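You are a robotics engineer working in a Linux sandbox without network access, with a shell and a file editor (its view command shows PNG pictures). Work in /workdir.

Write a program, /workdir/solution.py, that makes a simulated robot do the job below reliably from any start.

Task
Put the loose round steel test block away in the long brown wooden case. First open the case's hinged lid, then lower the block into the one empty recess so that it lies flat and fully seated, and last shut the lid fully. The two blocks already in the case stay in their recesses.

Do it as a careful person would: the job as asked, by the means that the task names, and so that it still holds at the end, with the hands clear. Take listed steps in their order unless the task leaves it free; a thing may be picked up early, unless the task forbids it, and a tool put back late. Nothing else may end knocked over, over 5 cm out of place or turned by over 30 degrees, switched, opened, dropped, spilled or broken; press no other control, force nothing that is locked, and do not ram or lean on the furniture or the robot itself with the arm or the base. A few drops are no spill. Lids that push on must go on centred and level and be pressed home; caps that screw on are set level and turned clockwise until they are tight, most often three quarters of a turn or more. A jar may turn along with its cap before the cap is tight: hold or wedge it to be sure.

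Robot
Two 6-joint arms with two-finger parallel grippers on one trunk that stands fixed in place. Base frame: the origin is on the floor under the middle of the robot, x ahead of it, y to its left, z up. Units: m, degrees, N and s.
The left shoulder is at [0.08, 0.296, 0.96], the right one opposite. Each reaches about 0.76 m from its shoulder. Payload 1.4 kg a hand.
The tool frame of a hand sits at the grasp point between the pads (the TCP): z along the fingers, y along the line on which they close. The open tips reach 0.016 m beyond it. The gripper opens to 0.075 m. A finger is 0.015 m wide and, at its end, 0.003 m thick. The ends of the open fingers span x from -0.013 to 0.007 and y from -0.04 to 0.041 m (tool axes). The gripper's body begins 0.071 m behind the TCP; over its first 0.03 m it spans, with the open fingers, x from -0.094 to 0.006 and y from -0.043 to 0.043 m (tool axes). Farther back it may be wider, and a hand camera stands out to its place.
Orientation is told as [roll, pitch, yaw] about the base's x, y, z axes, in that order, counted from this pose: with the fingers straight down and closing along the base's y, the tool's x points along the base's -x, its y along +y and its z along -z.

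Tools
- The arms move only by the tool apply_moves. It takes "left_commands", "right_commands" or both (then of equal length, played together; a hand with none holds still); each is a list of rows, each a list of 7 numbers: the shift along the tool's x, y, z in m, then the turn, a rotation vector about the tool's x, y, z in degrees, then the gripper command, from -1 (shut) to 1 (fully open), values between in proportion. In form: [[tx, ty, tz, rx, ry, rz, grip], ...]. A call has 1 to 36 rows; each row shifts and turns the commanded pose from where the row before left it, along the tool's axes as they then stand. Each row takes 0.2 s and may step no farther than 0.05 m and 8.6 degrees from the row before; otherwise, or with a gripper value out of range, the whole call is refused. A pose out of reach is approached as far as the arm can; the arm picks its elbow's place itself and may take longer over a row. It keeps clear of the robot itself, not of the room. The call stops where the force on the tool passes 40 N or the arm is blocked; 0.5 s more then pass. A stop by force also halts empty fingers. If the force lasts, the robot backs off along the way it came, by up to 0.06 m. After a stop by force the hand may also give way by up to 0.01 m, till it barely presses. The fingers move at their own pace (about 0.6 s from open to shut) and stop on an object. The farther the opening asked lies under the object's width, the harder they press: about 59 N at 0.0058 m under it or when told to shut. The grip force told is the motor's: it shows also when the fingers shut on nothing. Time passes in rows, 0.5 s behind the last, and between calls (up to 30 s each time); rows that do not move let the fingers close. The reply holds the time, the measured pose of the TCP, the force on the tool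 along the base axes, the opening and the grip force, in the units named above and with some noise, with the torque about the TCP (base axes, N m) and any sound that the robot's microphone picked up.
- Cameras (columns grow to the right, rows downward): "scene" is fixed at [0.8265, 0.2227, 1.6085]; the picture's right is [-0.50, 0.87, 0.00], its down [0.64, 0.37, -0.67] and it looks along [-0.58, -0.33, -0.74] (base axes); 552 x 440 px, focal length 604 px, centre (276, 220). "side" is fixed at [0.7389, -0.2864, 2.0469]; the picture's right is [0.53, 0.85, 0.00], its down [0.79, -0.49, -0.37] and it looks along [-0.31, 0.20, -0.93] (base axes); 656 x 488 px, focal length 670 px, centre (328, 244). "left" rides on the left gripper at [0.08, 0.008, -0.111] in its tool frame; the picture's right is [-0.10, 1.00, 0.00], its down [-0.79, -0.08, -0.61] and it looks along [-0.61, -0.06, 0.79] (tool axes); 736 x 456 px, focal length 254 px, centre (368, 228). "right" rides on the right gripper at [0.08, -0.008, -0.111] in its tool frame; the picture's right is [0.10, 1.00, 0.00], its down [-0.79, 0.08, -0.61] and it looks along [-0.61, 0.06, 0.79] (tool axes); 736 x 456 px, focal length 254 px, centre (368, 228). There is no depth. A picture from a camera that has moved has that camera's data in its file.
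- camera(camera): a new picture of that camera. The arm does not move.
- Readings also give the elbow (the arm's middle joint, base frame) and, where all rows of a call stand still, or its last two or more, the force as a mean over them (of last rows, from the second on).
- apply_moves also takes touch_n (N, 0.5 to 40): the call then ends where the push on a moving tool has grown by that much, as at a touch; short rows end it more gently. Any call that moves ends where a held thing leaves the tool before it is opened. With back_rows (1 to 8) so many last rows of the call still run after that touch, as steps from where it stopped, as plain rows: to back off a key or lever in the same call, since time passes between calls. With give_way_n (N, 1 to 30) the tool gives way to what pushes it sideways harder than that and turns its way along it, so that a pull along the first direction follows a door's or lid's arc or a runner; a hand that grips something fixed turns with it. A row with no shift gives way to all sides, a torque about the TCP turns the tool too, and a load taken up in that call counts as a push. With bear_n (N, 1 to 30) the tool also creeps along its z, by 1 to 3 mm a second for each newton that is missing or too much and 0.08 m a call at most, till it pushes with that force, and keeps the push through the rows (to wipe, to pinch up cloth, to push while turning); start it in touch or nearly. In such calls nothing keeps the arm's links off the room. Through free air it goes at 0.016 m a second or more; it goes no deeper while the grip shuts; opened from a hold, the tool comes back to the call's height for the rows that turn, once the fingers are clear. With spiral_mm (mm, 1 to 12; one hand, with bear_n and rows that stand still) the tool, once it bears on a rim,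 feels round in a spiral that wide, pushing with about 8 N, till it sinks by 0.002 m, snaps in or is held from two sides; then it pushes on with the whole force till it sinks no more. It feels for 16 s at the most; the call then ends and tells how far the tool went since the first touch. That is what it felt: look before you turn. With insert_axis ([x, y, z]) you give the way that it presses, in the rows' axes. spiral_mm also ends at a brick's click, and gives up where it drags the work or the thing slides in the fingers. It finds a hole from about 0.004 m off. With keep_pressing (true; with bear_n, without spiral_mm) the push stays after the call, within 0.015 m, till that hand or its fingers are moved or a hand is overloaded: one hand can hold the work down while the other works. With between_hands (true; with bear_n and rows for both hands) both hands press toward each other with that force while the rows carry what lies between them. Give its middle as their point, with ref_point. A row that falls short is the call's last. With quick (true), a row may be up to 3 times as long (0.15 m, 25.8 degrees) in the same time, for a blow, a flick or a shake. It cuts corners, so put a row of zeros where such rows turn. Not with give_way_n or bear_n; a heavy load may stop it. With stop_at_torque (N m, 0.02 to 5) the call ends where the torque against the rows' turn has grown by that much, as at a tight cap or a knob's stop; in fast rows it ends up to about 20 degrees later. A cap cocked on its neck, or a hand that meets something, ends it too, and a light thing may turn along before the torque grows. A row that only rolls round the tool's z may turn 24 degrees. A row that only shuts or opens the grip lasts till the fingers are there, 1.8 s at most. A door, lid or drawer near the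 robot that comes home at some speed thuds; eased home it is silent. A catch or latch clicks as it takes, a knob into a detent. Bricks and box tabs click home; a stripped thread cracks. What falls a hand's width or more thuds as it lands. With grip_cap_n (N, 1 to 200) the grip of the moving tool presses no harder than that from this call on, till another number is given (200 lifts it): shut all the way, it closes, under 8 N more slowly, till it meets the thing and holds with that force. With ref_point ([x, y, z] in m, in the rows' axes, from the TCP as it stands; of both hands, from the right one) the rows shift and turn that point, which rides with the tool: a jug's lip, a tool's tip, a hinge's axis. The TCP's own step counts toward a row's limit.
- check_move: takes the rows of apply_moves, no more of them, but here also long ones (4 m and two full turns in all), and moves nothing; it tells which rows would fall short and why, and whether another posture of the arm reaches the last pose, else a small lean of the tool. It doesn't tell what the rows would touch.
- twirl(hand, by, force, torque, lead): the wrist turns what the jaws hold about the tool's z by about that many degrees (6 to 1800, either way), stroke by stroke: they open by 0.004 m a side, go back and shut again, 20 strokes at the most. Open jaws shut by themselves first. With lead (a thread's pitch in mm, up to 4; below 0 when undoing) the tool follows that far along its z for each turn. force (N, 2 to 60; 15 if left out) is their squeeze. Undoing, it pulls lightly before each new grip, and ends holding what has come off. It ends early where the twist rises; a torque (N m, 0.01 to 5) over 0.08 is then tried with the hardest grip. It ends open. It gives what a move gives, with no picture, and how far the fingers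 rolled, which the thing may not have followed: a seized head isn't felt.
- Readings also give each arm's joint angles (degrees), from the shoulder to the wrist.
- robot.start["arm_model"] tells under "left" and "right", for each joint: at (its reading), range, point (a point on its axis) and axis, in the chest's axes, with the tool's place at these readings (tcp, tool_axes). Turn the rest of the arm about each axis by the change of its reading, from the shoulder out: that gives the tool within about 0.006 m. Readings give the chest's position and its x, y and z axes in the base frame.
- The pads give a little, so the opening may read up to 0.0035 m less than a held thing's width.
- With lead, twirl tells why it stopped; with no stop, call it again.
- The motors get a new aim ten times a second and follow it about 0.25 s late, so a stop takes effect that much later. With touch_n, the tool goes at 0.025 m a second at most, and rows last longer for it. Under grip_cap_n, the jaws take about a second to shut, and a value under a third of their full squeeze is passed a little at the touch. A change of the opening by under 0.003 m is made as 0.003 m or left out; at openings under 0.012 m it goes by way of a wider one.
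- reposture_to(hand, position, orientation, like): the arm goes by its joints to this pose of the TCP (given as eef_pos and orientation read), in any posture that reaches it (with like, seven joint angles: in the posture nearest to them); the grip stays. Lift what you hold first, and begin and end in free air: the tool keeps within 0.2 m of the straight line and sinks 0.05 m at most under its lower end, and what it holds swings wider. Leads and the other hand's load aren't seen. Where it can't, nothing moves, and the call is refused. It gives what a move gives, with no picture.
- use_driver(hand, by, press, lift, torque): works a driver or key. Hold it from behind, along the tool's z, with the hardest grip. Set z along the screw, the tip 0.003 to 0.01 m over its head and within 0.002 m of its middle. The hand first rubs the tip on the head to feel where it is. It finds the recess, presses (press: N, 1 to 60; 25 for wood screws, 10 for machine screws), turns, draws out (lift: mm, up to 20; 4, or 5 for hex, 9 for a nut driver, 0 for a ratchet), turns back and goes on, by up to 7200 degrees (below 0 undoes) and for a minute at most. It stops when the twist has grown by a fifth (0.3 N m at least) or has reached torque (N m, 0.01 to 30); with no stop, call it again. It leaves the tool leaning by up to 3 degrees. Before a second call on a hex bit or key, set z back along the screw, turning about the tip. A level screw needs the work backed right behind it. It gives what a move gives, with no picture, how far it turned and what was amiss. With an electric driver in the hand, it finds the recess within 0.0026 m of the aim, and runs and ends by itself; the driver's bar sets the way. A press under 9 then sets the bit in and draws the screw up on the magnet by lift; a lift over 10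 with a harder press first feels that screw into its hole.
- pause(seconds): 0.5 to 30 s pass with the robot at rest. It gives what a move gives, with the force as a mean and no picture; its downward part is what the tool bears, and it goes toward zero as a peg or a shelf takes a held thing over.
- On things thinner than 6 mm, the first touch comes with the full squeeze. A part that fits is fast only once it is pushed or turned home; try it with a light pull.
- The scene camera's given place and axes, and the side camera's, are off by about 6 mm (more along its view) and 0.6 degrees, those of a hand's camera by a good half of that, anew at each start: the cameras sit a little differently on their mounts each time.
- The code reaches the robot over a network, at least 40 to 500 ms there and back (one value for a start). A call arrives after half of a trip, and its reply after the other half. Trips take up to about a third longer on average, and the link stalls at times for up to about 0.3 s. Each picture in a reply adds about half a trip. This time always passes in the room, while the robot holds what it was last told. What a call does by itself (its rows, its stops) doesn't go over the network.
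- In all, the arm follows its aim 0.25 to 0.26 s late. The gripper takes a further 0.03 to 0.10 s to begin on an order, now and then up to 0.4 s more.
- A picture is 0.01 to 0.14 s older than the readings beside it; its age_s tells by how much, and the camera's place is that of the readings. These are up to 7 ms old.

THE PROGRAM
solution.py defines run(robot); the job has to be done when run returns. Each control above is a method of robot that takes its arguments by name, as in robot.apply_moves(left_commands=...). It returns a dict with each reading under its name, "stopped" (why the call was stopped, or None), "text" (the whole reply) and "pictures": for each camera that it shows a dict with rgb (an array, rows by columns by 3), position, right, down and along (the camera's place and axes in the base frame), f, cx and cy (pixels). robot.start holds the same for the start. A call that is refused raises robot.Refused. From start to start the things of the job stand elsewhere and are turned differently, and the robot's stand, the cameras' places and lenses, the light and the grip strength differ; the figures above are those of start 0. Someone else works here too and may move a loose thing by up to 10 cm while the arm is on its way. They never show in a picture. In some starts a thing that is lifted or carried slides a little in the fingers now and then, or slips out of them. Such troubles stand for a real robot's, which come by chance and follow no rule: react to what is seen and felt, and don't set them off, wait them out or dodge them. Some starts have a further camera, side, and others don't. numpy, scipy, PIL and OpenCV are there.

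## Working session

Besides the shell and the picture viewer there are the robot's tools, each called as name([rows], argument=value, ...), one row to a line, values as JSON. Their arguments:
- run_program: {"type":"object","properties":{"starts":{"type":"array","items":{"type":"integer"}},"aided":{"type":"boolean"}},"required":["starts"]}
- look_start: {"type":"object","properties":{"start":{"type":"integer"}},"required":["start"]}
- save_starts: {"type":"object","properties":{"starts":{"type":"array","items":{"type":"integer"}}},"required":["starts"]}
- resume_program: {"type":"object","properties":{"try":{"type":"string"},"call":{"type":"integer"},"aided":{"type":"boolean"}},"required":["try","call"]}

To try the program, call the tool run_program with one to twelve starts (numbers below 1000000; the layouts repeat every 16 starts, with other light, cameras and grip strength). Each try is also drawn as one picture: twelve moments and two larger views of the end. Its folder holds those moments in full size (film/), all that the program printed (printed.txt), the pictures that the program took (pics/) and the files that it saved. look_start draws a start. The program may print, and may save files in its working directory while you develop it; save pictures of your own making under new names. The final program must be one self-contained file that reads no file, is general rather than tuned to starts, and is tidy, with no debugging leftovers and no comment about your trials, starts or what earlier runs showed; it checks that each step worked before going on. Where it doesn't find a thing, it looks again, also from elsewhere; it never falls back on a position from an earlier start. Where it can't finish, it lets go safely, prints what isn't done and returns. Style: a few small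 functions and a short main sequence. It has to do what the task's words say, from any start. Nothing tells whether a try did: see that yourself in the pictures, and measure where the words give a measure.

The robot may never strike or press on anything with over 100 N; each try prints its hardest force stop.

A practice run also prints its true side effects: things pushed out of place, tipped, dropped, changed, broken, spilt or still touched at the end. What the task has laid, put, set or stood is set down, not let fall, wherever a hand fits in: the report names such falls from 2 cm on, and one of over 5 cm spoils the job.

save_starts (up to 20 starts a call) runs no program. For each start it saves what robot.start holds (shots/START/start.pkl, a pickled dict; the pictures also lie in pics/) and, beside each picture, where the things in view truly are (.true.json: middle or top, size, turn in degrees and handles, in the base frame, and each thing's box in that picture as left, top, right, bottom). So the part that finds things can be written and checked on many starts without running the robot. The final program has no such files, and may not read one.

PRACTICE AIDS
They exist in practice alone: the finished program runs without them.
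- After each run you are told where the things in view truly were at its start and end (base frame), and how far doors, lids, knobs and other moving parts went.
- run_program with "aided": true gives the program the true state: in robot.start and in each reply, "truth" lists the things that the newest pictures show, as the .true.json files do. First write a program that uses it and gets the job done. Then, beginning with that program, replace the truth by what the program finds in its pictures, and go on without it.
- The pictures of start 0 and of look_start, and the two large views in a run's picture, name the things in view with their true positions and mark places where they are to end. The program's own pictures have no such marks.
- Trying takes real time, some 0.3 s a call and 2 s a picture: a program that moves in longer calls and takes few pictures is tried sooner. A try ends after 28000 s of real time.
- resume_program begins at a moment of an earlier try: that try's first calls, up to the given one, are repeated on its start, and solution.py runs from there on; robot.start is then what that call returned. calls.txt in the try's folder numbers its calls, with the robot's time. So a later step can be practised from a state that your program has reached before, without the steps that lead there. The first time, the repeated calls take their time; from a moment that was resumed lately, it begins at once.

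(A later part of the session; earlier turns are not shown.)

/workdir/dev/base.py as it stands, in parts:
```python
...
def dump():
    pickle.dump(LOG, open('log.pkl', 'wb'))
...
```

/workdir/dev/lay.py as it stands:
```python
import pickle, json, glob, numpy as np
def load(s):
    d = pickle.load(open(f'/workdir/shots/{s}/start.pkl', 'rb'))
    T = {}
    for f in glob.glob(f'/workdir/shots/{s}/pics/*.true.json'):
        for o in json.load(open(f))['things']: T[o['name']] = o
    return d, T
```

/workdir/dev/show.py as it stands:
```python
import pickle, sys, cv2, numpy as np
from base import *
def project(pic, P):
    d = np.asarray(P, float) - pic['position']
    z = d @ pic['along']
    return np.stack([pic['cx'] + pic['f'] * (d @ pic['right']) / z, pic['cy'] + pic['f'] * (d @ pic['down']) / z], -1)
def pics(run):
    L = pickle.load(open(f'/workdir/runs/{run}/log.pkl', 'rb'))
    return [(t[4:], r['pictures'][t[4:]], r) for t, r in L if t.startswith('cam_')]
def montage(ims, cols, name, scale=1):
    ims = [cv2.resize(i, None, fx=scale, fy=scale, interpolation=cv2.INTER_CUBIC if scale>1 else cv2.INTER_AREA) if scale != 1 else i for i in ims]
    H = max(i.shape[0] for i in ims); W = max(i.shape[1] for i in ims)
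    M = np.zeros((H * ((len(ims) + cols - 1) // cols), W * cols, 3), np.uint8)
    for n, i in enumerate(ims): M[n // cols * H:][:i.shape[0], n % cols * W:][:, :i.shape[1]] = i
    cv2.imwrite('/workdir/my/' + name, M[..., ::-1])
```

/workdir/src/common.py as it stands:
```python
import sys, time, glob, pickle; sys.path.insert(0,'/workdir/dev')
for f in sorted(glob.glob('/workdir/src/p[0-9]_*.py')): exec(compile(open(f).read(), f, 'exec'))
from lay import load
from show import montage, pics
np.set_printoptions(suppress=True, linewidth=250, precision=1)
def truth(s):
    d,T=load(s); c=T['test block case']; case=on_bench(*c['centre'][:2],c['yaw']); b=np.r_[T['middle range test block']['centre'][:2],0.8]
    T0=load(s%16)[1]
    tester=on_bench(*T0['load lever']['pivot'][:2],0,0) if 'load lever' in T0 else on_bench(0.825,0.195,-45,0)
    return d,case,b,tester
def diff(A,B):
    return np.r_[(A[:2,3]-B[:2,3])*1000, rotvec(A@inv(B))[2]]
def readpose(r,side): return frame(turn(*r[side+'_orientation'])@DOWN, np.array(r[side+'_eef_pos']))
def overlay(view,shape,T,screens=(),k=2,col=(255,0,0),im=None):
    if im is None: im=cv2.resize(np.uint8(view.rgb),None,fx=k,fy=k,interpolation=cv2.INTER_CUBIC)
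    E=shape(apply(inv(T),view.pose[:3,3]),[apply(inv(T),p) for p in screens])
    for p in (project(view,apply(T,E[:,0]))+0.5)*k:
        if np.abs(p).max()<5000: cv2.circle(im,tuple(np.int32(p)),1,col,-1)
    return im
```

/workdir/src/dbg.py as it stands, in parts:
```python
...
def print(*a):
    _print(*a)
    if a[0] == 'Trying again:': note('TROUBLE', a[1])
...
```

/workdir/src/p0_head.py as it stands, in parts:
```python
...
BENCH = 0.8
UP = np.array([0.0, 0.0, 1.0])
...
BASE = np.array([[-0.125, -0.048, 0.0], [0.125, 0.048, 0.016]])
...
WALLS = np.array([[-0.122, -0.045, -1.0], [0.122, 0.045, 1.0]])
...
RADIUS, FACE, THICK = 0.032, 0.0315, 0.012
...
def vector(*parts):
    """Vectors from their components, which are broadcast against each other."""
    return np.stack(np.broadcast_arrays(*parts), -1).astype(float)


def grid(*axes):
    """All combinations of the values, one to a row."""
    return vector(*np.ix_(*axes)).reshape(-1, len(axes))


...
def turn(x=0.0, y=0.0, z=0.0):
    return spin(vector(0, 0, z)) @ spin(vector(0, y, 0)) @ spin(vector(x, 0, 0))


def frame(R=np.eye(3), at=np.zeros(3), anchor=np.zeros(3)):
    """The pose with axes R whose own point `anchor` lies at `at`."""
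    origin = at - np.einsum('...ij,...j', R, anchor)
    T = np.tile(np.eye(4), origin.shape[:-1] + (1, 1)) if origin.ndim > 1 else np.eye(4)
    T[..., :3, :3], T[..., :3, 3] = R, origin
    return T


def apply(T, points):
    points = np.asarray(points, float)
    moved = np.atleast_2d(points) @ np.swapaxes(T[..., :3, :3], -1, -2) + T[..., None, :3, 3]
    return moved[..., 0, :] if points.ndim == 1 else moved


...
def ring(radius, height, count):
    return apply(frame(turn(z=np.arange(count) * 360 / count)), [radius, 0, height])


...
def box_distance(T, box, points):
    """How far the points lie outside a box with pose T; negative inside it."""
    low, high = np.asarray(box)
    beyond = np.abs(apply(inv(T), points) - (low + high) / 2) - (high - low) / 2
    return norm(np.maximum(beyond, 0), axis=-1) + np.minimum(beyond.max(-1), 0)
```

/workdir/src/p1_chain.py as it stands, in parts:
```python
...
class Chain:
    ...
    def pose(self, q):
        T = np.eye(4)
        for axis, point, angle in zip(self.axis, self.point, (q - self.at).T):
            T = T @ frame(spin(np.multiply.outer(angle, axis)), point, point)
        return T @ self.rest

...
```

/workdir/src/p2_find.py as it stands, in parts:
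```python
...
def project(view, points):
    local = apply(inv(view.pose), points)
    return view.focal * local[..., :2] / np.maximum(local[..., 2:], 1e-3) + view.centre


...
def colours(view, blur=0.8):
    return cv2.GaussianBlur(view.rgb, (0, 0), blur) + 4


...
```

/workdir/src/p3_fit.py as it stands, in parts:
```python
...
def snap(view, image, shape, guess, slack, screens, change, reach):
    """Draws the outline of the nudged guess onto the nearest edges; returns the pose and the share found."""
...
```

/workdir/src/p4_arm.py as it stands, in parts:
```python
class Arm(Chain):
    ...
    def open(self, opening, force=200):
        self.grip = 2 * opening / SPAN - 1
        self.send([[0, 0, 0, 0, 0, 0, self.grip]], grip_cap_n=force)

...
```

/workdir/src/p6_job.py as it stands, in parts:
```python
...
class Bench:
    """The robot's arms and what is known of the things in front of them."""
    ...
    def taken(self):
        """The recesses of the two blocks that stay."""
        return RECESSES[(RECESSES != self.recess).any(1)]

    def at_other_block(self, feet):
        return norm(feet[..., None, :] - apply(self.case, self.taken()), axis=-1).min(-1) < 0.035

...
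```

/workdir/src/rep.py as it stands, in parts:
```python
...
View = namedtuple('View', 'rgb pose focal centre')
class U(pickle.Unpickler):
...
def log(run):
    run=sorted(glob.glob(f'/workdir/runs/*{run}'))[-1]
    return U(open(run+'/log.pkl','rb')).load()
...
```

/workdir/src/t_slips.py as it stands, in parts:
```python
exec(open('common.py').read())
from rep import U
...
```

run_program(starts=[641,643,644,646,648,652])

```text
start 641: the program ran to its end; ended at 237 s after 105 calls; force stops 0; side effects: none; picture: runs/034_start641/film.png
truly, at the start (base frame, m): block case lid middle [0.569, -0.037, 0.828], turned to -0.0 degrees (shut 0.0, open 105.0); middle range test block middle [0.352, 0.025, 0.806], turned 111.0 degrees; block case top [0.569, -0.037, 0.807], turned -79.0 degrees; load lever middle [0.466, 0.261, 0.942], turned to -0.0 degrees (shut 0.0, open 60.0); handwheel middle [0.425, 0.4, 1.009], turned to -0.0 degrees (shut -1350.0, open 1560.0); anvil middle [0.428, 0.4, 1.129], slid to -0.0 (shut -0.03, open 0.035); test block case middle [0.569, -0.037, 0.808], turned -79.0 degrees
truly, at the end (base frame, m): block case lid middle [0.569, -0.037, 0.828], turned to -0.0 degrees (shut 0.0, open 105.0); middle range test block middle [0.568, -0.036, 0.813], turned -8.0 degrees; block case top [0.569, -0.037, 0.807], turned -79.0 degrees; handwheel middle [0.425, 0.4, 1.009], turned to -0.0 degrees (shut -1350.0, open 1560.0); load lever middle [0.466, 0.261, 0.942], turned to -0.0 degrees (shut 0.0, open 60.0); anvil middle [0.428, 0.4, 1.129], slid to -0.0 (shut -0.03, open 0.035)
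truly, parts that move: block case lid turns from 0 (shut) to 105 (open) degrees: -0 at the start, -0 to 105 on the way, -0 at the end; load lever turns from 0 (shut) to 60 (open) degrees: -0 at the start, -0 to -0 on the way, -0 at the end; handwheel turns from -1350 (shut) to 1560 (open) degrees: -0 at the start, -0 to -0 on the way, -0 at the end; anvil slides from -30 (shut) to 35 (open) mm: -0 at the start, -0 to -0 on the way, -0 at the end
DROP (0, -40)
Trying again: dropped
t 236.3

start 643: the program ran to its end; ended at 240 s after 108 calls; force stops 0; side effects: none; picture: runs/034_start643/film.png
truly, at the start (base frame, m): block case lid middle [0.492, -0.015, 0.828], turned to -0.0 degrees (shut 0.0, open 105.0); middle range test block middle [0.36, -0.046, 0.806], turned 9.0 degrees; block case top [0.492, -0.015, 0.807], turned -103.0 degrees; load lever middle [0.466, 0.161, 0.942], turned to -0.0 degrees (shut 0.0, open 60.0); handwheel middle [0.425, 0.3, 1.009], turned to -0.0 degrees (shut -1350.0, open 1560.0); anvil middle [0.428, 0.3, 1.129], slid to -0.0 (shut -0.03, open 0.035); test block case middle [0.492, -0.015, 0.808], turned -103.0 degrees; load dial middle [0.45, 0.172, 1.41], turned to 60.0 degrees (shut -60.0, open 60.0)
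truly, at the end (base frame, m): block case lid middle [0.492, -0.015, 0.828], turned to -0.0 degrees (shut 0.0, open 105.0); block case top [0.492, -0.015, 0.807], turned -103.0 degrees; handwheel middle [0.425, 0.3, 1.009], turned to -0.0 degrees (shut -1350.0, open 1560.0); anvil middle [0.428, 0.3, 1.129], slid to -0.0 (shut -0.03, open 0.035); load lever middle [0.466, 0.161, 0.942], turned to -0.0 degrees (shut 0.0, open 60.0); test block case middle [0.492, -0.015, 0.808], turned -103.0 degrees
truly, parts that move: block case lid turns from 0 (shut) to 105 (open) degrees: -0 at the start, -0 to 105 on the way, -0 at the end; load lever turns from 0 (shut) to 60 (open) degrees: -0 at the start, -0 to -0 on the way, -0 at the end; handwheel turns from -1350 (shut) to 1560 (open) degrees: -0 at the start, -0 to -0 on the way, -0 at the end; anvil slides from -30 (shut) to 35 (open) mm: -0 at the start, -0 to -0 on the way, -0 at the end; load dial turns from -60 (shut) to 60 (open) degrees: 60 at the start, 60 to 60 on the way, 60 at the end
DROP (40, 0)
Trying again: dropped
t 239.6

start 644: the program ran to its end; ended at 328 s after 130 calls; force stops 0; side effects: none; picture: runs/034_start644/film.png
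truly, at the start (base frame, m): block case lid middle [0.582, 0.173, 0.828], turned to -0.0 degrees (shut 0.0, open 105.0); middle range test block middle [0.358, 0.079, 0.806], turned 68.0 degrees; block case top [0.582, 0.173, 0.807], turned -70.0 degrees; load lever middle [0.466, 0.311, 0.942], turned to -0.0 degrees (shut 0.0, open 60.0); handwheel middle [0.424, 0.45, 1.009], turned to -0.0 degrees (shut -1350.0, open 1560.0); anvil middle [0.428, 0.45, 1.129], slid to -0.0 (shut -0.03, open 0.035); magnifying glass middle [0.67, -0.169, 0.809], turned 5.0 degrees; diamond indenter middle [0.428, 0.45, 1.256], slid to -0.0 (shut 0.0, open 0.005); test block case middle [0.582, 0.173, 0.808], turned -70.0 degrees
truly, at the end (base frame, m): block case lid middle [0.582, 0.173, 0.828], turned to -0.0 degrees (shut 0.0, open 105.0); block case top [0.582, 0.173, 0.807], turned -70.0 degrees; handwheel middle [0.424, 0.45, 1.009], turned to -0.0 degrees (shut -1350.0, open 1560.0); load lever middle [0.466, 0.311, 0.942], turned to -0.0 degrees (shut 0.0, open 60.0); anvil middle [0.428, 0.45, 1.129], slid to -0.0 (shut -0.03, open 0.035); diamond indenter middle [0.428, 0.45, 1.256], slid to -0.0 (shut 0.0, open 0.005)
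truly, parts that move: block case lid turns from 0 (shut) to 105 (open) degrees: -0 at the start, -0 to 105 on the way, -0 at the end; load lever turns from 0 (shut) to 60 (open) degrees: -0 at the start, -0 to -0 on the way, -0 at the end; handwheel turns from -1350 (shut) to 1560 (open) degrees: -0 at the start, -0 to -0 on the way, -0 at the end; anvil slides from -30 (shut) to 35 (open) mm: -0 at the start, -0 to -0 on the way, -0 at the end; diamond indenter slides from 0 (shut) to 5 (open) mm: -0 at the start, -0 to -0 on the way, -0 at the end; spare wall switch turns from 0 (shut) to 10 (open) degrees: -0 at the start, -0 to -0 on the way, -0 at the end
DROP (0, -58)
Trying again: dropped
Trying again: the fingers missed the block
t 327.8

start 646: the program ran to its end; ended at 1251 s after 366 calls; force stops 0; side effects: none; picture: runs/034_start646/film.png
truly, at the start (base frame, m): block case lid middle [0.602, -0.068, 0.828], turned to -0.0 degrees (shut 0.0, open 105.0); middle range test block middle [0.389, 0.005, 0.806], turned -111.0 degrees; block case top [0.602, -0.068, 0.807], turned -31.0 degrees; handwheel middle [0.475, 0.35, 1.009], turned to -0.0 degrees (shut -1350.0, open 1560.0); anvil middle [0.478, 0.35, 1.129], slid to -0.0 (shut -0.03, open 0.035); load lever middle [0.516, 0.211, 0.942], turned to -0.0 degrees (shut 0.0, open 60.0); test block case middle [0.602, -0.068, 0.808], turned -31.0 degrees
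truly, at the end (base frame, m): block case lid middle [0.64, -0.004, 0.861], turned to 105.0 degrees (shut 0.0, open 105.0); middle range test block middle [0.62, -0.06, 0.818], turned -110.0 degrees; block case top [0.602, -0.067, 0.807], turned -31.0 degrees; handwheel middle [0.475, 0.35, 1.009], turned to -0.0 degrees (shut -1350.0, open 1560.0); anvil middle [0.478, 0.35, 1.129], slid to -0.0 (shut -0.03, open 0.035); load lever middle [0.516, 0.211, 0.942], turned to -0.0 degrees (shut 0.0, open 60.0)
truly, parts that move: block case lid turns from 0 (shut) to 105 (open) degrees: -0 at the start, -0 to 105 on the way, 105 at the end; handwheel turns from -1350 (shut) to 1560 (open) degrees: -0 at the start, -0 to -0 on the way, -0 at the end; anvil slides from -30 (shut) to 35 (open) mm: -0 at the start, -0 to -0 on the way, -0 at the end; load lever turns from 0 (shut) to 60 (open) degrees: -0 at the start, -0 to -0 on the way, -0 at the end; diamond indenter slides from 0 (shut) to 5 (open) mm: -0 at the start, -0 to -0 on the way, -0 at the end
Trying again: stopped in row 4 (right hand): the held thing left the tool; the commanded pose is now the measured one
Trying again: the block does not show as expected
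DROP (-45, -25)
Trying again: dropped
Trying again: the right hand did not get there
Trying again: the right hand did not get there
Trying again: no arm can take the block
Trying again: the right hand did not get there
Trying again: no arm can take the block
Trying again: no arm can take the block
Trying again: no arm can take the block
Trying again: the right hand did not get there
Trying again: the right hand did not get there
Trying again: the right hand did not get there
Trying again: no arm can take the block
Trying again: no arm can take the block
Trying again: no arm can take the block
Trying again: no arm can take the block
Trying again: no arm can take the block
Trying again: no arm can take the block
Trying again: no arm can take the block
Trying again: no arm can take the block
Trying again: no arm can take the block
Trying again: the fingers missed the block
Not done: seating the block and shutting the lid on it
t 1251.3

start 648: the program ran to its end; ended at 1689 s after 493 calls; force stops 0; side effects: none; picture: runs/034_start648/film.png
truly, at the start (base frame, m): block case lid middle [0.578, -0.047, 0.828], turned to -0.0 degrees (shut 0.0, open 105.0); middle range test block middle [0.392, 0.043, 0.806], turned 95.0 degrees; block case top [0.578, -0.047, 0.807], turned -42.0 degrees; load lever middle [0.466, 0.261, 0.942], turned to -0.0 degrees (shut 0.0, open 60.0); handwheel middle [0.425, 0.4, 1.009], turned to -0.0 degrees (shut -1350.0, open 1560.0); anvil middle [0.428, 0.4, 1.129], slid to -0.0 (shut -0.03, open 0.035); test block case middle [0.578, -0.047, 0.808], turned -42.0 degrees
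truly, at the end (base frame, m): block case lid middle [0.627, 0.008, 0.861], turned to 105.0 degrees (shut 0.0, open 105.0); middle range test block middle [0.623, -0.104, 0.825], turned 117.0 degrees; block case top [0.578, -0.047, 0.807], turned -41.0 degrees; handwheel middle [0.425, 0.4, 1.009], turned to -0.0 degrees (shut -1350.0, open 1560.0); load lever middle [0.466, 0.261, 0.942], turned to -0.0 degrees (shut 0.0, open 60.0); anvil middle [0.428, 0.4, 1.129], slid to -0.0 (shut -0.03, open 0.035)
truly, parts that move: block case lid turns from 0 (shut) to 105 (open) degrees: -0 at the start, -0 to 105 on the way, 105 at the end; load lever turns from 0 (shut) to 60 (open) degrees: -0 at the start, -0 to -0 on the way, -0 at the end; handwheel turns from -1350 (shut) to 1560 (open) degrees: -0 at the start, -0 to -0 on the way, -0 at the end; anvil slides from -30 (shut) to 35 (open) mm: -0 at the start, -0 to -0 on the way, -0 at the end; diamond indenter slides from 0 (shut) to 5 (open) mm: -0 at the start, -0 to -0 on the way, -0 at the end
DROP (70, -10)
Trying again: dropped
Trying again: the right hand did not get there
Trying again: the right hand did not get there
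Trying again: the fingers missed the block
Trying again: the right hand did not get there
Trying again: the right hand did not get there
Trying again: no arm can take the block
Trying again: the block does not show as expected
Trying again: no arm can take the block
Trying again: no arm can take the block
Trying again: no arm can take the block
Trying again: no arm can take the block
Trying again: that is one of the blocks that stay
Trying again: no arm can take the block
Trying again: no arm can take the block
Trying again: that is one of the blocks that stay
Trying again: stopped in row 4 (right hand): the held thing left the tool; the commanded pose is now the measured one
Trying again: the fingers missed the lid's tab
Trying again: stopped in row 6 (right hand): the held thing left the tool; the commanded pose is now the measured one
Trying again: stopped in row 6 (right hand): the held thing left the tool; the commanded pose is now the measured one
Trying again: the right hand did not get there
Not done: seating the block and shutting the lid on it
t 1689.0

start 652: the program ran to its end; ended at 297 s after 121 calls; force stops 0; side effects: none; picture: runs/034_start652/film.png
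truly, at the start (base frame, m): block case lid middle [0.55, -0.014, 0.828], turned to -0.0 degrees (shut 0.0, open 105.0); middle range test block middle [0.365, -0.027, 0.806], turned -127.0 degrees; block case top [0.55, -0.014, 0.807], turned -58.0 degrees; load lever middle [0.466, 0.161, 0.942], turned to -0.0 degrees (shut 0.0, open 60.0); handwheel middle [0.425, 0.3, 1.009], turned to -0.0 degrees (shut -1350.0, open 1560.0); anvil middle [0.428, 0.3, 1.129], slid to -0.0 (shut -0.03, open 0.035); test block case middle [0.55, -0.014, 0.808], turned -58.0 degrees; load dial middle [0.45, 0.172, 1.41], turned to 60.0 degrees (shut -60.0, open 60.0)
truly, at the end (base frame, m): block case lid middle [0.55, -0.014, 0.828], turned to -0.0 degrees (shut 0.0, open 105.0); middle range test block middle [0.55, -0.012, 0.813], turned -37.0 degrees; block case top [0.55, -0.014, 0.807], turned -58.0 degrees; handwheel middle [0.425, 0.3, 1.009], turned to -0.0 degrees (shut -1350.0, open 1560.0); anvil middle [0.428, 0.3, 1.129], slid to -0.0 (shut -0.03, open 0.035); load lever middle [0.466, 0.161, 0.942], turned to -0.0 degrees (shut 0.0, open 60.0); low range test block middle [0.508, 0.054, 0.813], turned -62.0 degrees
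truly, parts that move: block case lid turns from 0 (shut) to 105 (open) degrees: -0 at the start, -0 to 105 on the way, -0 at the end; load lever turns from 0 (shut) to 60 (open) degrees: -0 at the start, -0 to -0 on the way, -0 at the end; handwheel turns from -1350 (shut) to 1560 (open) degrees: -0 at the start, -0 to -0 on the way, -0 at the end; anvil slides from -30 (shut) to 35 (open) mm: -0 at the start, -0 to -0 on the way, -0 at the end; load dial turns from -60 (shut) to 60 (open) degrees: 60 at the start, 60 to 60 on the way, 60 at the end
Trying again: stopped in row 8 (right hand): the held thing left the tool; the commanded pose is now the measured one
DROP (-20, -22)
Trying again: dropped
t 296.2
```

```bash
cd /workdir/src; python3 brief.py 034
```

```text
641(1): w-0.24 | r0.91t45 | #12 T:dropped | #15b0.63 | #15 False [ -0.1 -34.5] nb 2 0 | #20 True [-2.5 -1.6] nb 1 1
643(3): w-0.18 | r0.91t45 | #12 T:dropped | r0.47t50 | #15b0.65 | #15 False [33.5 3.4] nb 4 1 | #16c0.61 | #20 True [ 1.9 -3.1] nb 3 4 | ~
644(4): w0.27 | l0.91t45 | #12 T:dropped | blk0.71 | #16b0.52 | #16 False [-11.3 -66.4 -0. ] nb 1 2 | #17c0.61 | #17 T:the fingers missed the blo | blk0.66 | blk0.66 | blk0.68 | #22b0.59 | #22 False [ 43.5 -62.8 4.9] nb 1 1 | #27 True [ 0.7 -2.9] nb 1 1 | ~
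646(6): w-0.33 | r0.91t45 | #7 T:LEFT | #10b0.49 | #10 T:the block does not show as | #15 T:dropped | #18b0.69 | #18 False [-20.3 -54. 2.2] nb 17 1 | #19 T:the right hand did not get | #22b0.70 | #22 False [-29.7 -79.7 -7. ] nb 2 1 | #23c0.57 | #27b0.72 | #27 False [ 7.1 5.6 11.7] nb 1 1 | r0.02t50 | #30 False [16.2 -4.4] nb 2 1 | #31 T:the right hand did not get | r-0.17t50 | #33 T:no arm can take the block | r-0.08t50 | #36 False [17.5 -7.2] nb 2 0 | #37 T:the right hand did not get | r-0.27t50 | #39 T:no arm can take the block | blk0.67 | blk0.66 | blk0.63 | r-0.22t50 | #43 T:no arm can take the block | blk0.59 | blk0.66 | blk0.61 | l-0.48t0 | #47 T:no arm can take the block | blk0.58 | blk0.68 | blk0.61 | r0.45t45 | #53 T:the right hand did not get | blk0.59 | blk0.71 | blk0.66 | r0.02t45 | r-0.11t45 relay | #58b0.74 | #59 T:the right hand did not get | blk0.59 | blk0.62 | blk0.6 | r-0.07t45 | r-0.21t45 relay | #64b0.75 | #65 T:the right hand did not get | blk0.59 | blk0.68 | blk0.68 | r-0.44t50 | r-0.56t50 relay | #69 T:no arm can take the block | blk0.6 | blk0.63 | blk0.63 | r-0.44t50 | r-0.56t50 relay | #73 T:no arm can take the block | blk0.59 | blk0.6 | blk0.56 | l-0.3t50 | #77 T:no arm can take the block | blk0.58 | blk0.64 | blk0.62 | l-0.48t0 | #81 T:no arm can take the block | blk0.59 | blk0.61 | blk0.59 | r-0.44t50 | r-0.57t50 relay | #85 T:no arm can take the block | blk0.51 | blk0.59 | blk0.59 | r-0.44t50 | r-0.56t50 relay | #89 T:no arm can take the block | blk0.52 | blk0.58 | blk0.58 | r-0.44t50 | r-0.57t50 relay | #93 T:no arm can take the block | blk0.51 | blk0.59 | blk0.56 | l-0.48t0 | #97 T:no arm can take the block | blk0.51 | blk0.56 | blk0.53 | #101 T:no arm can take the block | blk0.52 | blk0.52 | blk0.5 | l0.27t50 | #106b0.69 | #106 False [-88.9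 -33.5 11.5] nb 1 7 | #107 T:the fingers missed the blo
648(8): w0.32 | r0.91t45 | #12 T:dropped | blk0.54 | blk0.66 | blk0.65 | #18 T:the right hand did not get | blk0.53 | blk0.66 | blk0.69 | r0.65t45 | #24 T:the right hand did not get | blk0.54 | blk0.66 | blk0.62 | r0.55t45 | #30 T:the fingers missed the blo | blk0.51 | blk0.54 | blk0.56 | #36 T:the right hand did not get | blk0.59 | blk0.59 | blk0.6 | r0.1t45 | r-0.03t45 relay | #42 T:the right hand did not get | blk0.52 | blk0.52 | blk0.58 | r-0.2t45 | r-0.32t45 relay | #46 T:no arm can take the block | blk0.5 | blk0.53 | blk0.54 | r0.51t45 | #51b0.45 | #51 T:the block does not show as | blk0.53 | blk0.5 | blk0.6 | r-0.19t45 | r-0.32t45 relay | #55 T:no arm can take the block | blk0.53 | blk0.5 | blk0.52 | r-0.31t30 | #59 T:no arm can take the block | blk0.52 | blk0.46 | blk0.52 | r-0.34t45 | #63 T:no arm can take the block | blk0.52 | blk0.48 | blk0.47 | r-0.37t50 | #67 T:no arm can take the block | blk0.5 | blk0.49 | blk0.49 | r0.51t45 | #72b0.66 | #72 T:that is one of the blocks  | blk0.53 | blk0.52 | blk0.47 | r-0.24t45 | #76 T:no arm can take the block | blk0.46 | blk0.46 | blk0.51 | r-0.19t45 | r-0.32t45 relay | #80 T:no arm can take the block | blk0.45 | blk0.44 | blk0.47 | l0.27t40 | #85b0.65 | #85 T:that is one of the blocks  | blk0.45 | blk0.5 | blk0.45 | lid 7.0 | blk0.46 | blk0.63 | blk0.66 | lid 7.0 | #101 T:LEFT | blk0.47 | blk0.62 | blk0.58 | #108 T:the fingers missed the lid | blk0.48 | blk0.66 | blk0.66 | lid 7.0 | #116 T:LEFT | blk0.47 | blk0.65 | blk0.64 | lid 7.0 | #124 T:LEFT | blk0.48 | blk0.66 | blk0.64 | blk0.52 | blk0.62 | blk0.6 | r0.06t45 | r-0.06t45 relay | #138 T:the right hand did not get
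652(12): w0.23 | r0.91t40 | #11 T:LEFT | #16 T:dropped | #19b0.54 | #19 False [-16.4 -25.1] nb 1 3 | #24 True [-2.1 0.5] nb 6 2 | ~
```

```bash
cd /workdir/src; python3 rep.py 034_start646 18 22 24 26 27 30 | grep -v plan_route | awk '/fit#18/{f=1} /fit#36/{f=0} f' | cut -c1-120 | head -48
```

```text
 fit#18 case 0.64 n271 a105.0 [-5.3  1.7 -0.1] [ 2.3  2.1 -3.8]
 fit#18 block 0.69 n96 aNone [12.1  4.6  9.2] [ 0.2 -0.3 -0.1]
seated False [-20.3 -54.    2.2]
nb 17 1
  move 3 err [1.  0.5 0.5] [ 0.1 -0.1  0.1] F [5.3, 2.2, 0.1]
 fit#19 case 0.63 n272 a105.0 [ 0.3 -1.5  0.9] [-0.  -0.  -0.2]
  move 4 err [ 1.1  3.5 16.4] [ 1.1 -1.1  0.7] F [-7.8, -4.7, 7.0]
TROUBLE the right hand did not get there
  move 4 err [ -2.7  -1.8 -17.5] [-1.4  1.3 -0.6] F [1.4, 0.8, -2.5]
find_case [605.6 -64.4 -31.3] 105.0 0.79
find_block [ 546.6 -103.     0. ] 0.82
plan_carry right 0.75 [605.6 -64.4 807. ] tilt 40
  grip 0.0749 0.0
 fit#22 case 0.65 n271 a105.0 [-5.2 -0.5 -0.5] [ 2.3  2.1 -2.5]
 fit#22 block 0.70 n96 aNone [ -2.7  -1.7 -10.3] [-0.9  0.7  0. ]
seated False [-29.7 -79.7  -7. ]
nb 2 1
  move 2 err [ 0.1 -0.8  0. ] [ 0.1  0.  -0.1] F [4.5, 1.1, 0.1]
 fit#23 case 0.57 n226 a105.0 [ 0.4 -1.5  0.8] [-0.3  0.  -0.7]
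  move 1 err [-0.6  1.1 -0.5] [0.3 0.  0.1] F [-3.7, -2.2, 3.5]
  grip 0.0608 51.1
  move 2 err [-1.5 -0.1  1. ] [-0.2  0.2 -0.3] F [6.5, -0.2, -4.4]
 fit#24 case 0.86 n315 a105.0 [2.  1.1 1.2] [ 1.3 -0.7  1. ]
  move 2 err [ 0.2 -0.1 -0.2] [ 0.  -0.2 -0.1] F [-5.8, -1.2, -2.8]
 fit#25 case 0.85 n319 a105.0 [ 1.1 -2.3  0.1] [ 0.1 -0.  -0.1]
  move 4 err [1.3 1.6 1.4] [ 0.1 -0.3 -0.1] F [0.8, 0.1, -2.8]
 fit#26 case 0.82 n306 a105.0 [-0.5  2.   0.3] [-0.2  0.   0.4]
  move 4 err [1.9 0.1 4.7] [-0.2 -0.1 -0.2] F [-5.8, -3.2, -4.6]
  grip 0.0714 0.0
  move 1 err [3.7 1.8 2.6] [ 0.6 -0.8  0.1] F [-2.8, -1.0, -2.6]
 fit#27 case 0.80 n437 a105.0 [-1.3 -1.2 -0.6] [ 0.5 -0.2 -0.1]
 fit#27 block 0.72 n96 aNone [ 9.6  1.5 11.7] [ 1.6 -2.8 -0. ]
seated False [ 7.1  5.6 11.7]
nb 1 1
  move 1 err [-0.7  0.4 -0.6] [-0.   0.1 -0. ] F [1.9, 1.0, -1.2]
find_case [606.  -64.4 -31.3] 105.0 0.85
find_block [623.2 -55.9   0. ] 0.99
plan_carry right 0.02 [606.  -64.4 807. ] tilt 50
  grip 0.0746 0.1
 fit#30 case 0.64 n455 a105.0 [-6.9 -2.8  1.4] [ 2.5  2.4 -1.9]
 fit#30 block 0.76 n96 aNone [-1.7 -4.9 -8.8] [1.5 0.3 0. ]
seated False [16.2 -4.4  0. ]
nb 2 1
  move 4 err [ 1.4 -0.8  1.9] [ 0.  -0.1 -0.1] F [-8.3, -0.7, 0.9]
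 fit#31 case 0.65 n385 a105.0 [ 1.3 -2.  -0.4] [-0.6  0.2 -0.3]
  move 4 err [7.4 3.1 9.7] [ 1.1 -2.5  0.5] F [4.5, 1.0, 4.5]
TROUBLE the right hand did not get there
  move 4 err [-6.1 -1.2 -6.9] [-1.   1.9 -0.2] F [9.4, 1.1, -0.1]
```

View /workdir/my/rep.png

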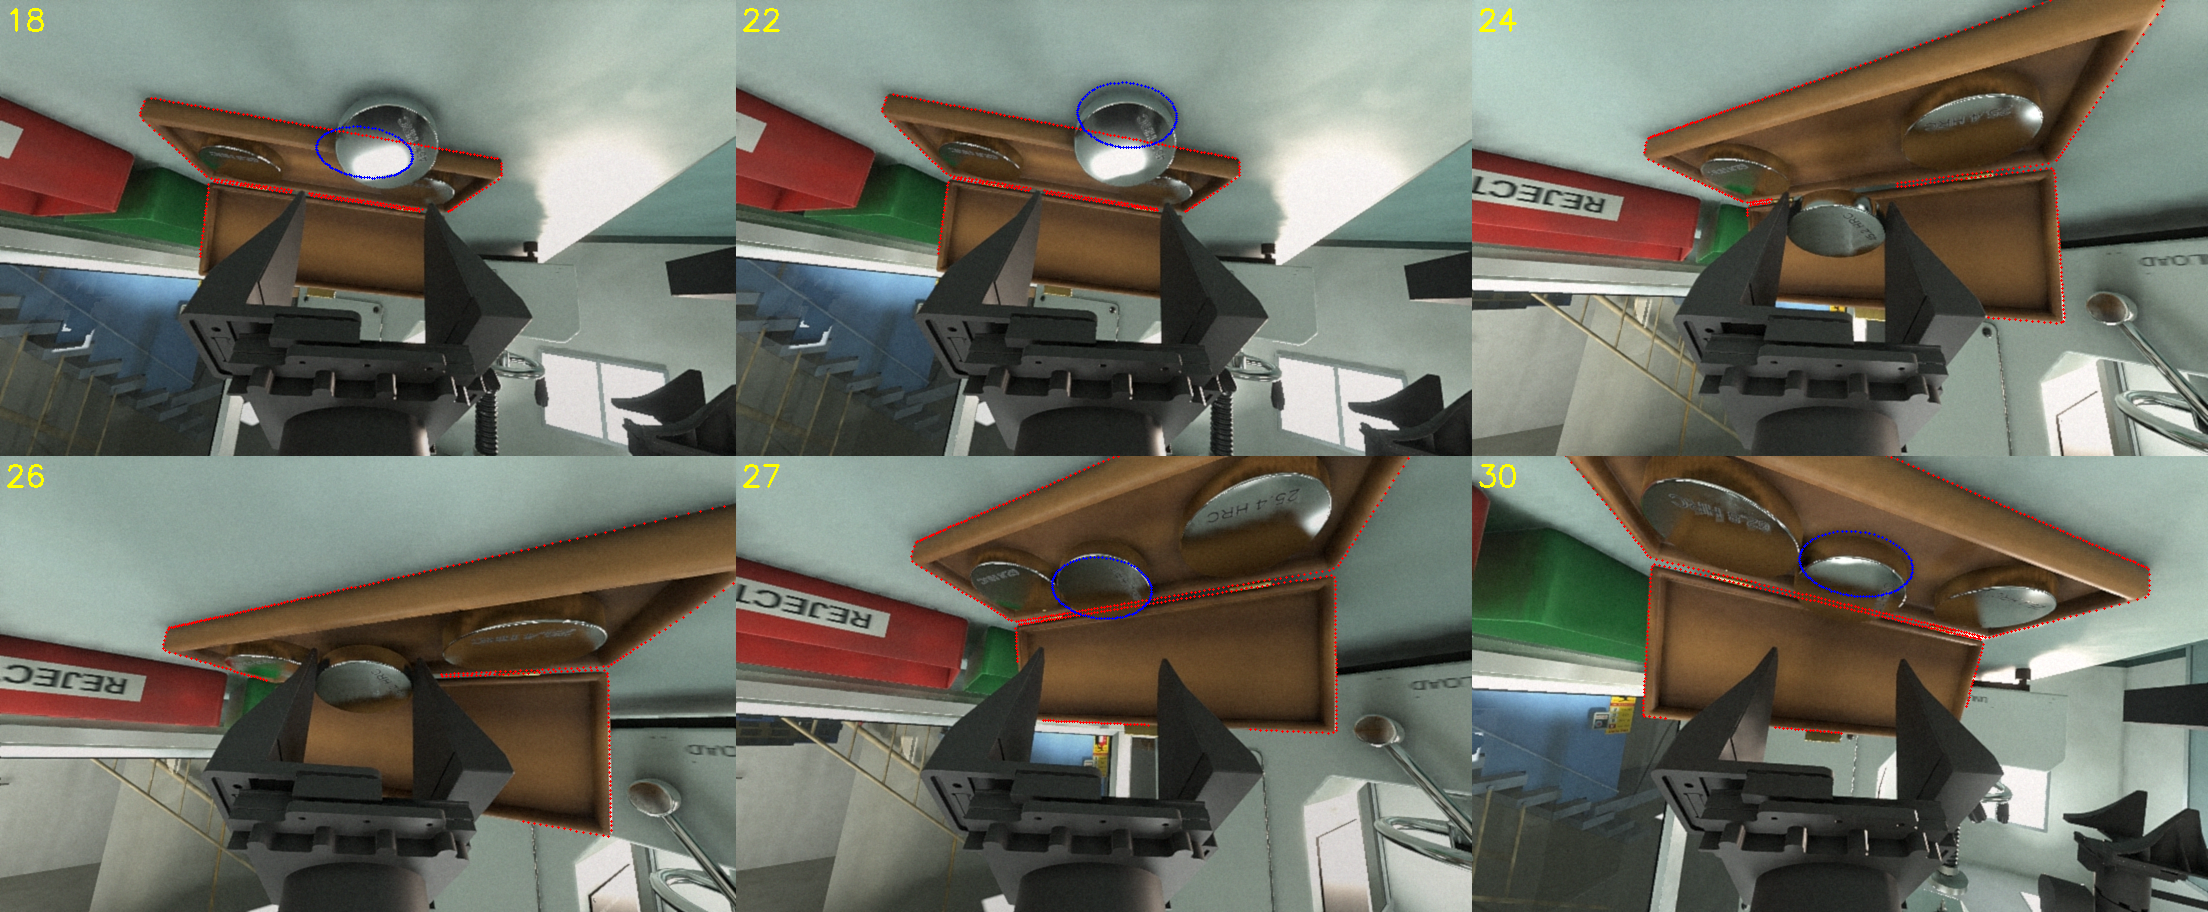

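```bash
cd /workdir/src; cp p[0-9]_*.py bak/; cat > new_rest.py <<'E'
def resting(bench, feet):
    """The block's poses over those places: as low as the bench, the case and the other blocks under it allow."""
    under = np.concatenate([ring(radius, 0, 24) for radius in np.linspace(0.002, 0.03, 8)])
    points, floor = feet[:, None] + under, bench.recess[2]
    wall = box_distance(bench.case, WALLS, points)
    ground = np.select([bench.at_other_block(points), wall > 0.003, wall > -0.003], [floor + THICK, 0, BASE[1, 2]], floor)
    tilts = turn(*grid(*[np.linspace(-30, 30, 25)] * 2).T)
    heights = (ground[:, None] - tilts[:, 2] @ under.T).max(-1)
    return frame(tilts[heights.argmin(1)], vector(*feet.T[:2], BENCH + heights.min(1)))
Bench.at_other_block = lambda self, feet: norm((feet[..., None, :] - apply(self.case, self.taken()))[..., :2], axis=-1).min(-1) < RADIUS
def new_fit(bench, view, screens, slack, reach=6):
    image = np.log(colours(view)) / 0.1
    nearby = bench.block[:3, 3] + grid(*[np.linspace(-0.024, 0.024, 13)] * 2, [0])
    return max((snap(view, image, block_outline, T, slack, screens, np.zeros(6), reach) for T in resting(bench, nearby)), key=lambda f: f[1])
E
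cat > t_insp_collect.py <<'E'
exec(open('common.py').read())
from rep import U
import os
D=[]
for run in [r for r in sorted(glob.glob('/workdir/runs/*_start*')) if os.path.exists(r+'/log.pkl') and int(r.split('/')[-1][:3])>=24]:
    L=U(open(run+'/log.pkl','rb')).load(); n=-1; cf=None
    for i,(k,r) in enumerate(L):
        if k.startswith('cam_'): n+=1; pic=r['pictures'][k[4:]]; cf=None
        if k=='fit' and r['kind']=='case': cf=r
        if k=='fit' and r['kind']=='block' and cf is not None:
            nt=[x for kk,x in L[i:i+2] if kk=='note' and x.startswith('seated')]
            D.append(dict(name=f'{run[14:]}#{n}',rgb=pic['rgb'],view=r['view'],case=cf['guess'],guess=r['guess'],T=r['T'],share=r['share'],screens=r['screens'],note=nt[0] if nt else ''))
pickle.dump(D,open('/workdir/my/insp.pkl','wb')); print(len(D))
E
python3 t_insp_collect.py
cat > t_insp.py <<'E'
exec(open('common.py').read()); exec(open('new_rest.py').read())
from multiprocessing import Pool
cv2.setNumThreads(1)
D=pickle.load(open('/workdir/my/insp.pkl','rb')); d0=load(0)[0]
bench=Bench(type('R',(),{'start':d0})); SL=np.array(eval(sys.argv[1])); RE=float(sys.argv[2])
def job(d):
    view=View(np.float32(d['rgb']),*d['view'][1:]); bench.case,bench.block=d['case'],d['guess']
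    T,s=new_fit(bench,view,d['screens'],SL,RE)
    eye=view.pose[:3,3]-THICK*UP; foot=apply(d['T'],THICK*UP)-THICK*UP
    if foot[2]<d['guess'][2,3]+.004: foot=eye+(foot-eye)*(d['guess'][2,3]-eye[2])/(foot-eye)[2]
    o,n=(apply(inv(d['case']),p)*1000-[0,0,7] for p in (foot,T[:3,3]))
    return d['name'],o,d['share'],n,s,np.degrees(np.arccos(T[2,2])),T
t=time.time()
with Pool(2) as p: R=p.map(job,D)
print('t each',(time.time()-t)*2/len(D)); E=np.array([norm(r[1]-r[3]) for r in R]); print('median diff',np.median(E),np.percentile(E,75),'shares',np.median([r[2] for r in R]),np.median([r[4] for r in R]),min(r[4] for r in R))
ims=[]
for d,r,e in zip(D,R,E):
    if e>2.5:
        print(r[0],'old',r[1],'%.2f'%r[2],'new',r[3],'%.2f tilt %.0f'%(r[4],r[5]))
        view=View(np.float32(d['rgb']),*d['view'][1:]); im=overlay(view,block_outline,r[6],d['screens'],k=2); c=project(view,r[6][:3,3])*2
        im=cv2.getRectSubPix(im,(320,240),tuple(map(float,c))); cv2.putText(im,r[0][9:],(3,18),0,.6,(255,255,0),2); ims.append(im)
montage(ims,5,'insp.png')
E
python3 t_insp.py "[.003,.003,.001,.6,.6,.6]" 6
```

```text
71
t each 2.079011547733361
median diff 1.1169942624848153 2.242323549039738 shares 0.8541666865348816 0.8583007 0.57413685
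026_start413#16 old [ 61.6 -20.6  14.8] 0.67 new [ 63.7 -16.7  12.3] 0.74 tilt 0
026_start413#22 old [-95.1  16.    0. ] 0.54 new [-100.4    6.8   12. ] 0.57 tilt 0
034_start641#15 old [ -0.1 -34.5   0. ] 0.63 new [  2.7 -39.3   8.8] 0.84 tilt 15
034_start643#15 old [33.5  3.4  0. ] 0.65 new [37.2  3.2  9.6] 0.82 tilt 19
034_start644#16 old [-11.3 -66.4  -0. ] 0.52 new [ -2.9 -56.2   5. ] 0.78 tilt 25
034_start646#18 old [-20.3 -54.    2.2] 0.69 new [-32.8 -60.5   4.6] 0.90 tilt 20
034_start646#22 old [-29.7 -79.7  -7. ] 0.70 new [-33.5 -60.5   4.5] 0.86 tilt 20
034_start646#27 old [ 7.1  5.6 11.7] 0.72 new [10.2 15.6  5. ] 0.81 tilt 9
034_start646#30 old [16.2 -4.4  0. ] 0.76 new [12.5 15.1  5.3] 0.84 tilt 9
034_start646#36 old [17.5 -7.2  0. ] 0.77 new [12.3 15.1  5.4] 0.83 tilt 9
034_start646#106 old [-88.9 -33.5  11.5] 0.69 new [-88.6 -21.   12. ] 0.69 tilt 0
034_start648#72 old [ 60.6 -22.2  15. ] 0.66 new [ 71.7 -12.8  11.5] 0.82 tilt 0
034_start648#85 old [-88.1 -22.5  11.6] 0.65 new [-92.1 -13.1  12.1] 0.65 tilt 0
034_start652#19 old [-16.4 -25.1   0. ] 0.54 new [-14.2 -25.4   5.5] 0.90 tilt 12
```

View /workdir/my/insp.png

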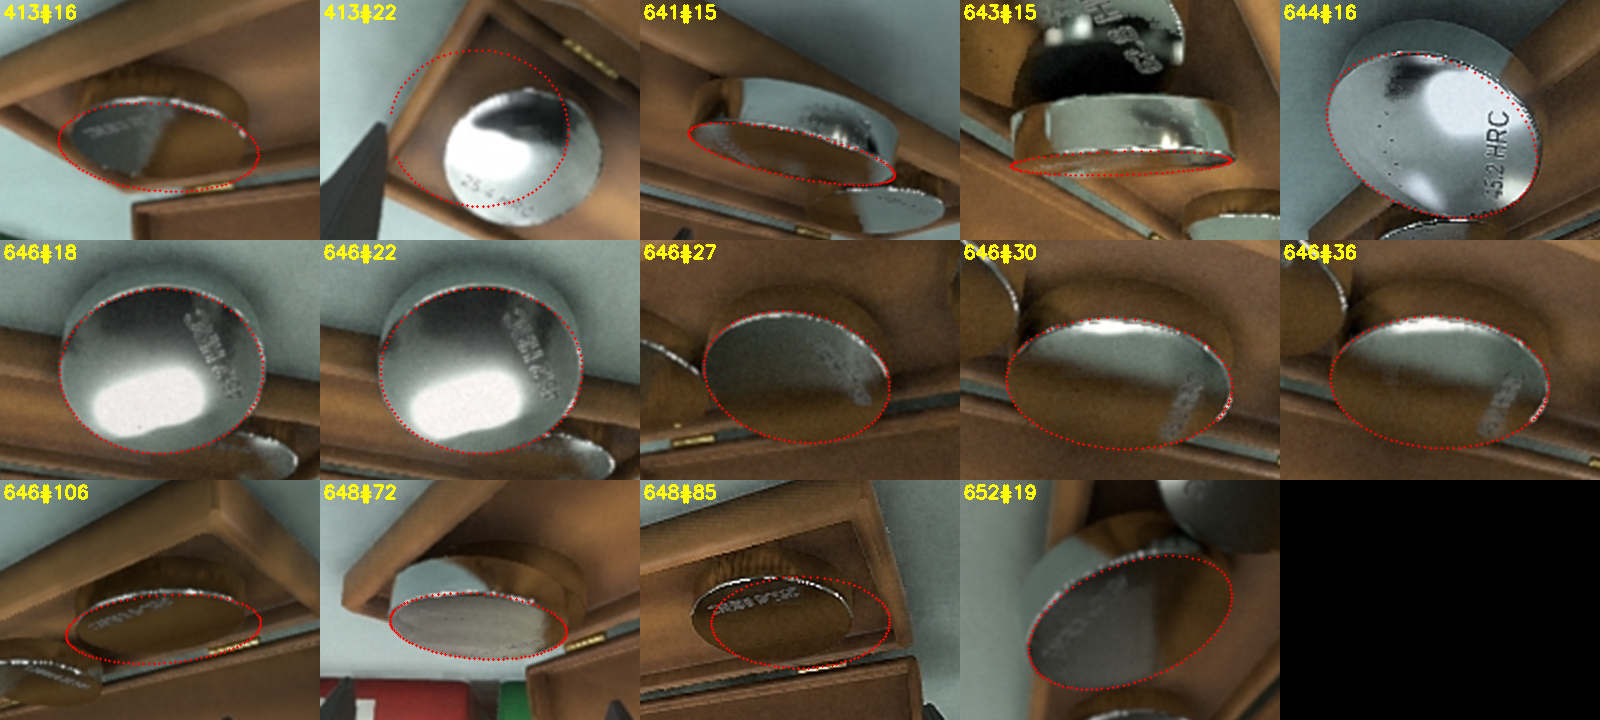

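```bash
cd /workdir/src; python3 - <<'E'
s=open('new_rest.py').read()
s=s.replace("""    return max((snap""","""    flat = nearby[box_distance(bench.case, WALLS, nearby) < 0.003 - RADIUS] * [1, 1, 0] + (BENCH + bench.recess[2]) * UP
    return max((snap""").replace("for T in resting(bench, nearby))","for T in [*resting(bench, nearby), *frame(at=flat)])")
open('new_rest.py','w').write(s)
E
python3 t_insp.py "[.003,.003,.0003,.4,.4,.4]" 5
```

```text
t each 3.2198991506872043
median diff 0.5789486294506543 1.9949363489623506 shares 0.8541666865348816 0.84375 0.5743237
026_start413#16 old [ 61.6 -20.6  14.8] 0.67 new [ 64.  -16.4  12.1] 0.75 tilt 0
026_start413#22 old [-95.1  16.    0. ] 0.54 new [-100.4    6.8   12. ] 0.57 tilt 0
034_start641#15 old [ -0.1 -34.5   0. ] 0.63 new [  2.7 -39.2   8.8] 0.83 tilt 15
034_start643#15 old [33.5  3.4  0. ] 0.65 new [37.4  2.8  9.7] 0.82 tilt 19
034_start644#16 old [-11.3 -66.4  -0. ] 0.52 new [ -3.9 -56.3   5.6] 0.82 tilt 24
034_start646#18 old [-20.3 -54.    2.2] 0.69 new [-33.6 -60.    4.1] 0.82 tilt 20
034_start646#22 old [-29.7 -79.7  -7. ] 0.70 new [-32.8 -59.9   4.5] 0.75 tilt 22
034_start646#27 old [ 7.1  5.6 11.7] 0.72 new [10.3 15.9  4.7] 0.81 tilt 9
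034_start646#30 old [16.2 -4.4  0. ] 0.76 new [13.  15.7  5.1] 0.83 tilt 9
034_start646#36 old [17.5 -7.2  0. ] 0.77 new [12.2 16.   4.8] 0.83 tilt 9
034_start646#106 old [-88.9 -33.5  11.5] 0.69 new [-88.6 -21.   12.1] 0.70 tilt 0
034_start648#72 old [ 60.6 -22.2  15. ] 0.66 new [ 71.  -13.3  11.8] 0.83 tilt 0
034_start648#85 old [-88.1 -22.5  11.6] 0.65 new [-98.3  -4.3  12. ] 0.64 tilt 0
034_start652#19 old [-16.4 -25.1   0. ] 0.54 new [-14.6 -25.6   5.8] 0.90 tilt 11
```

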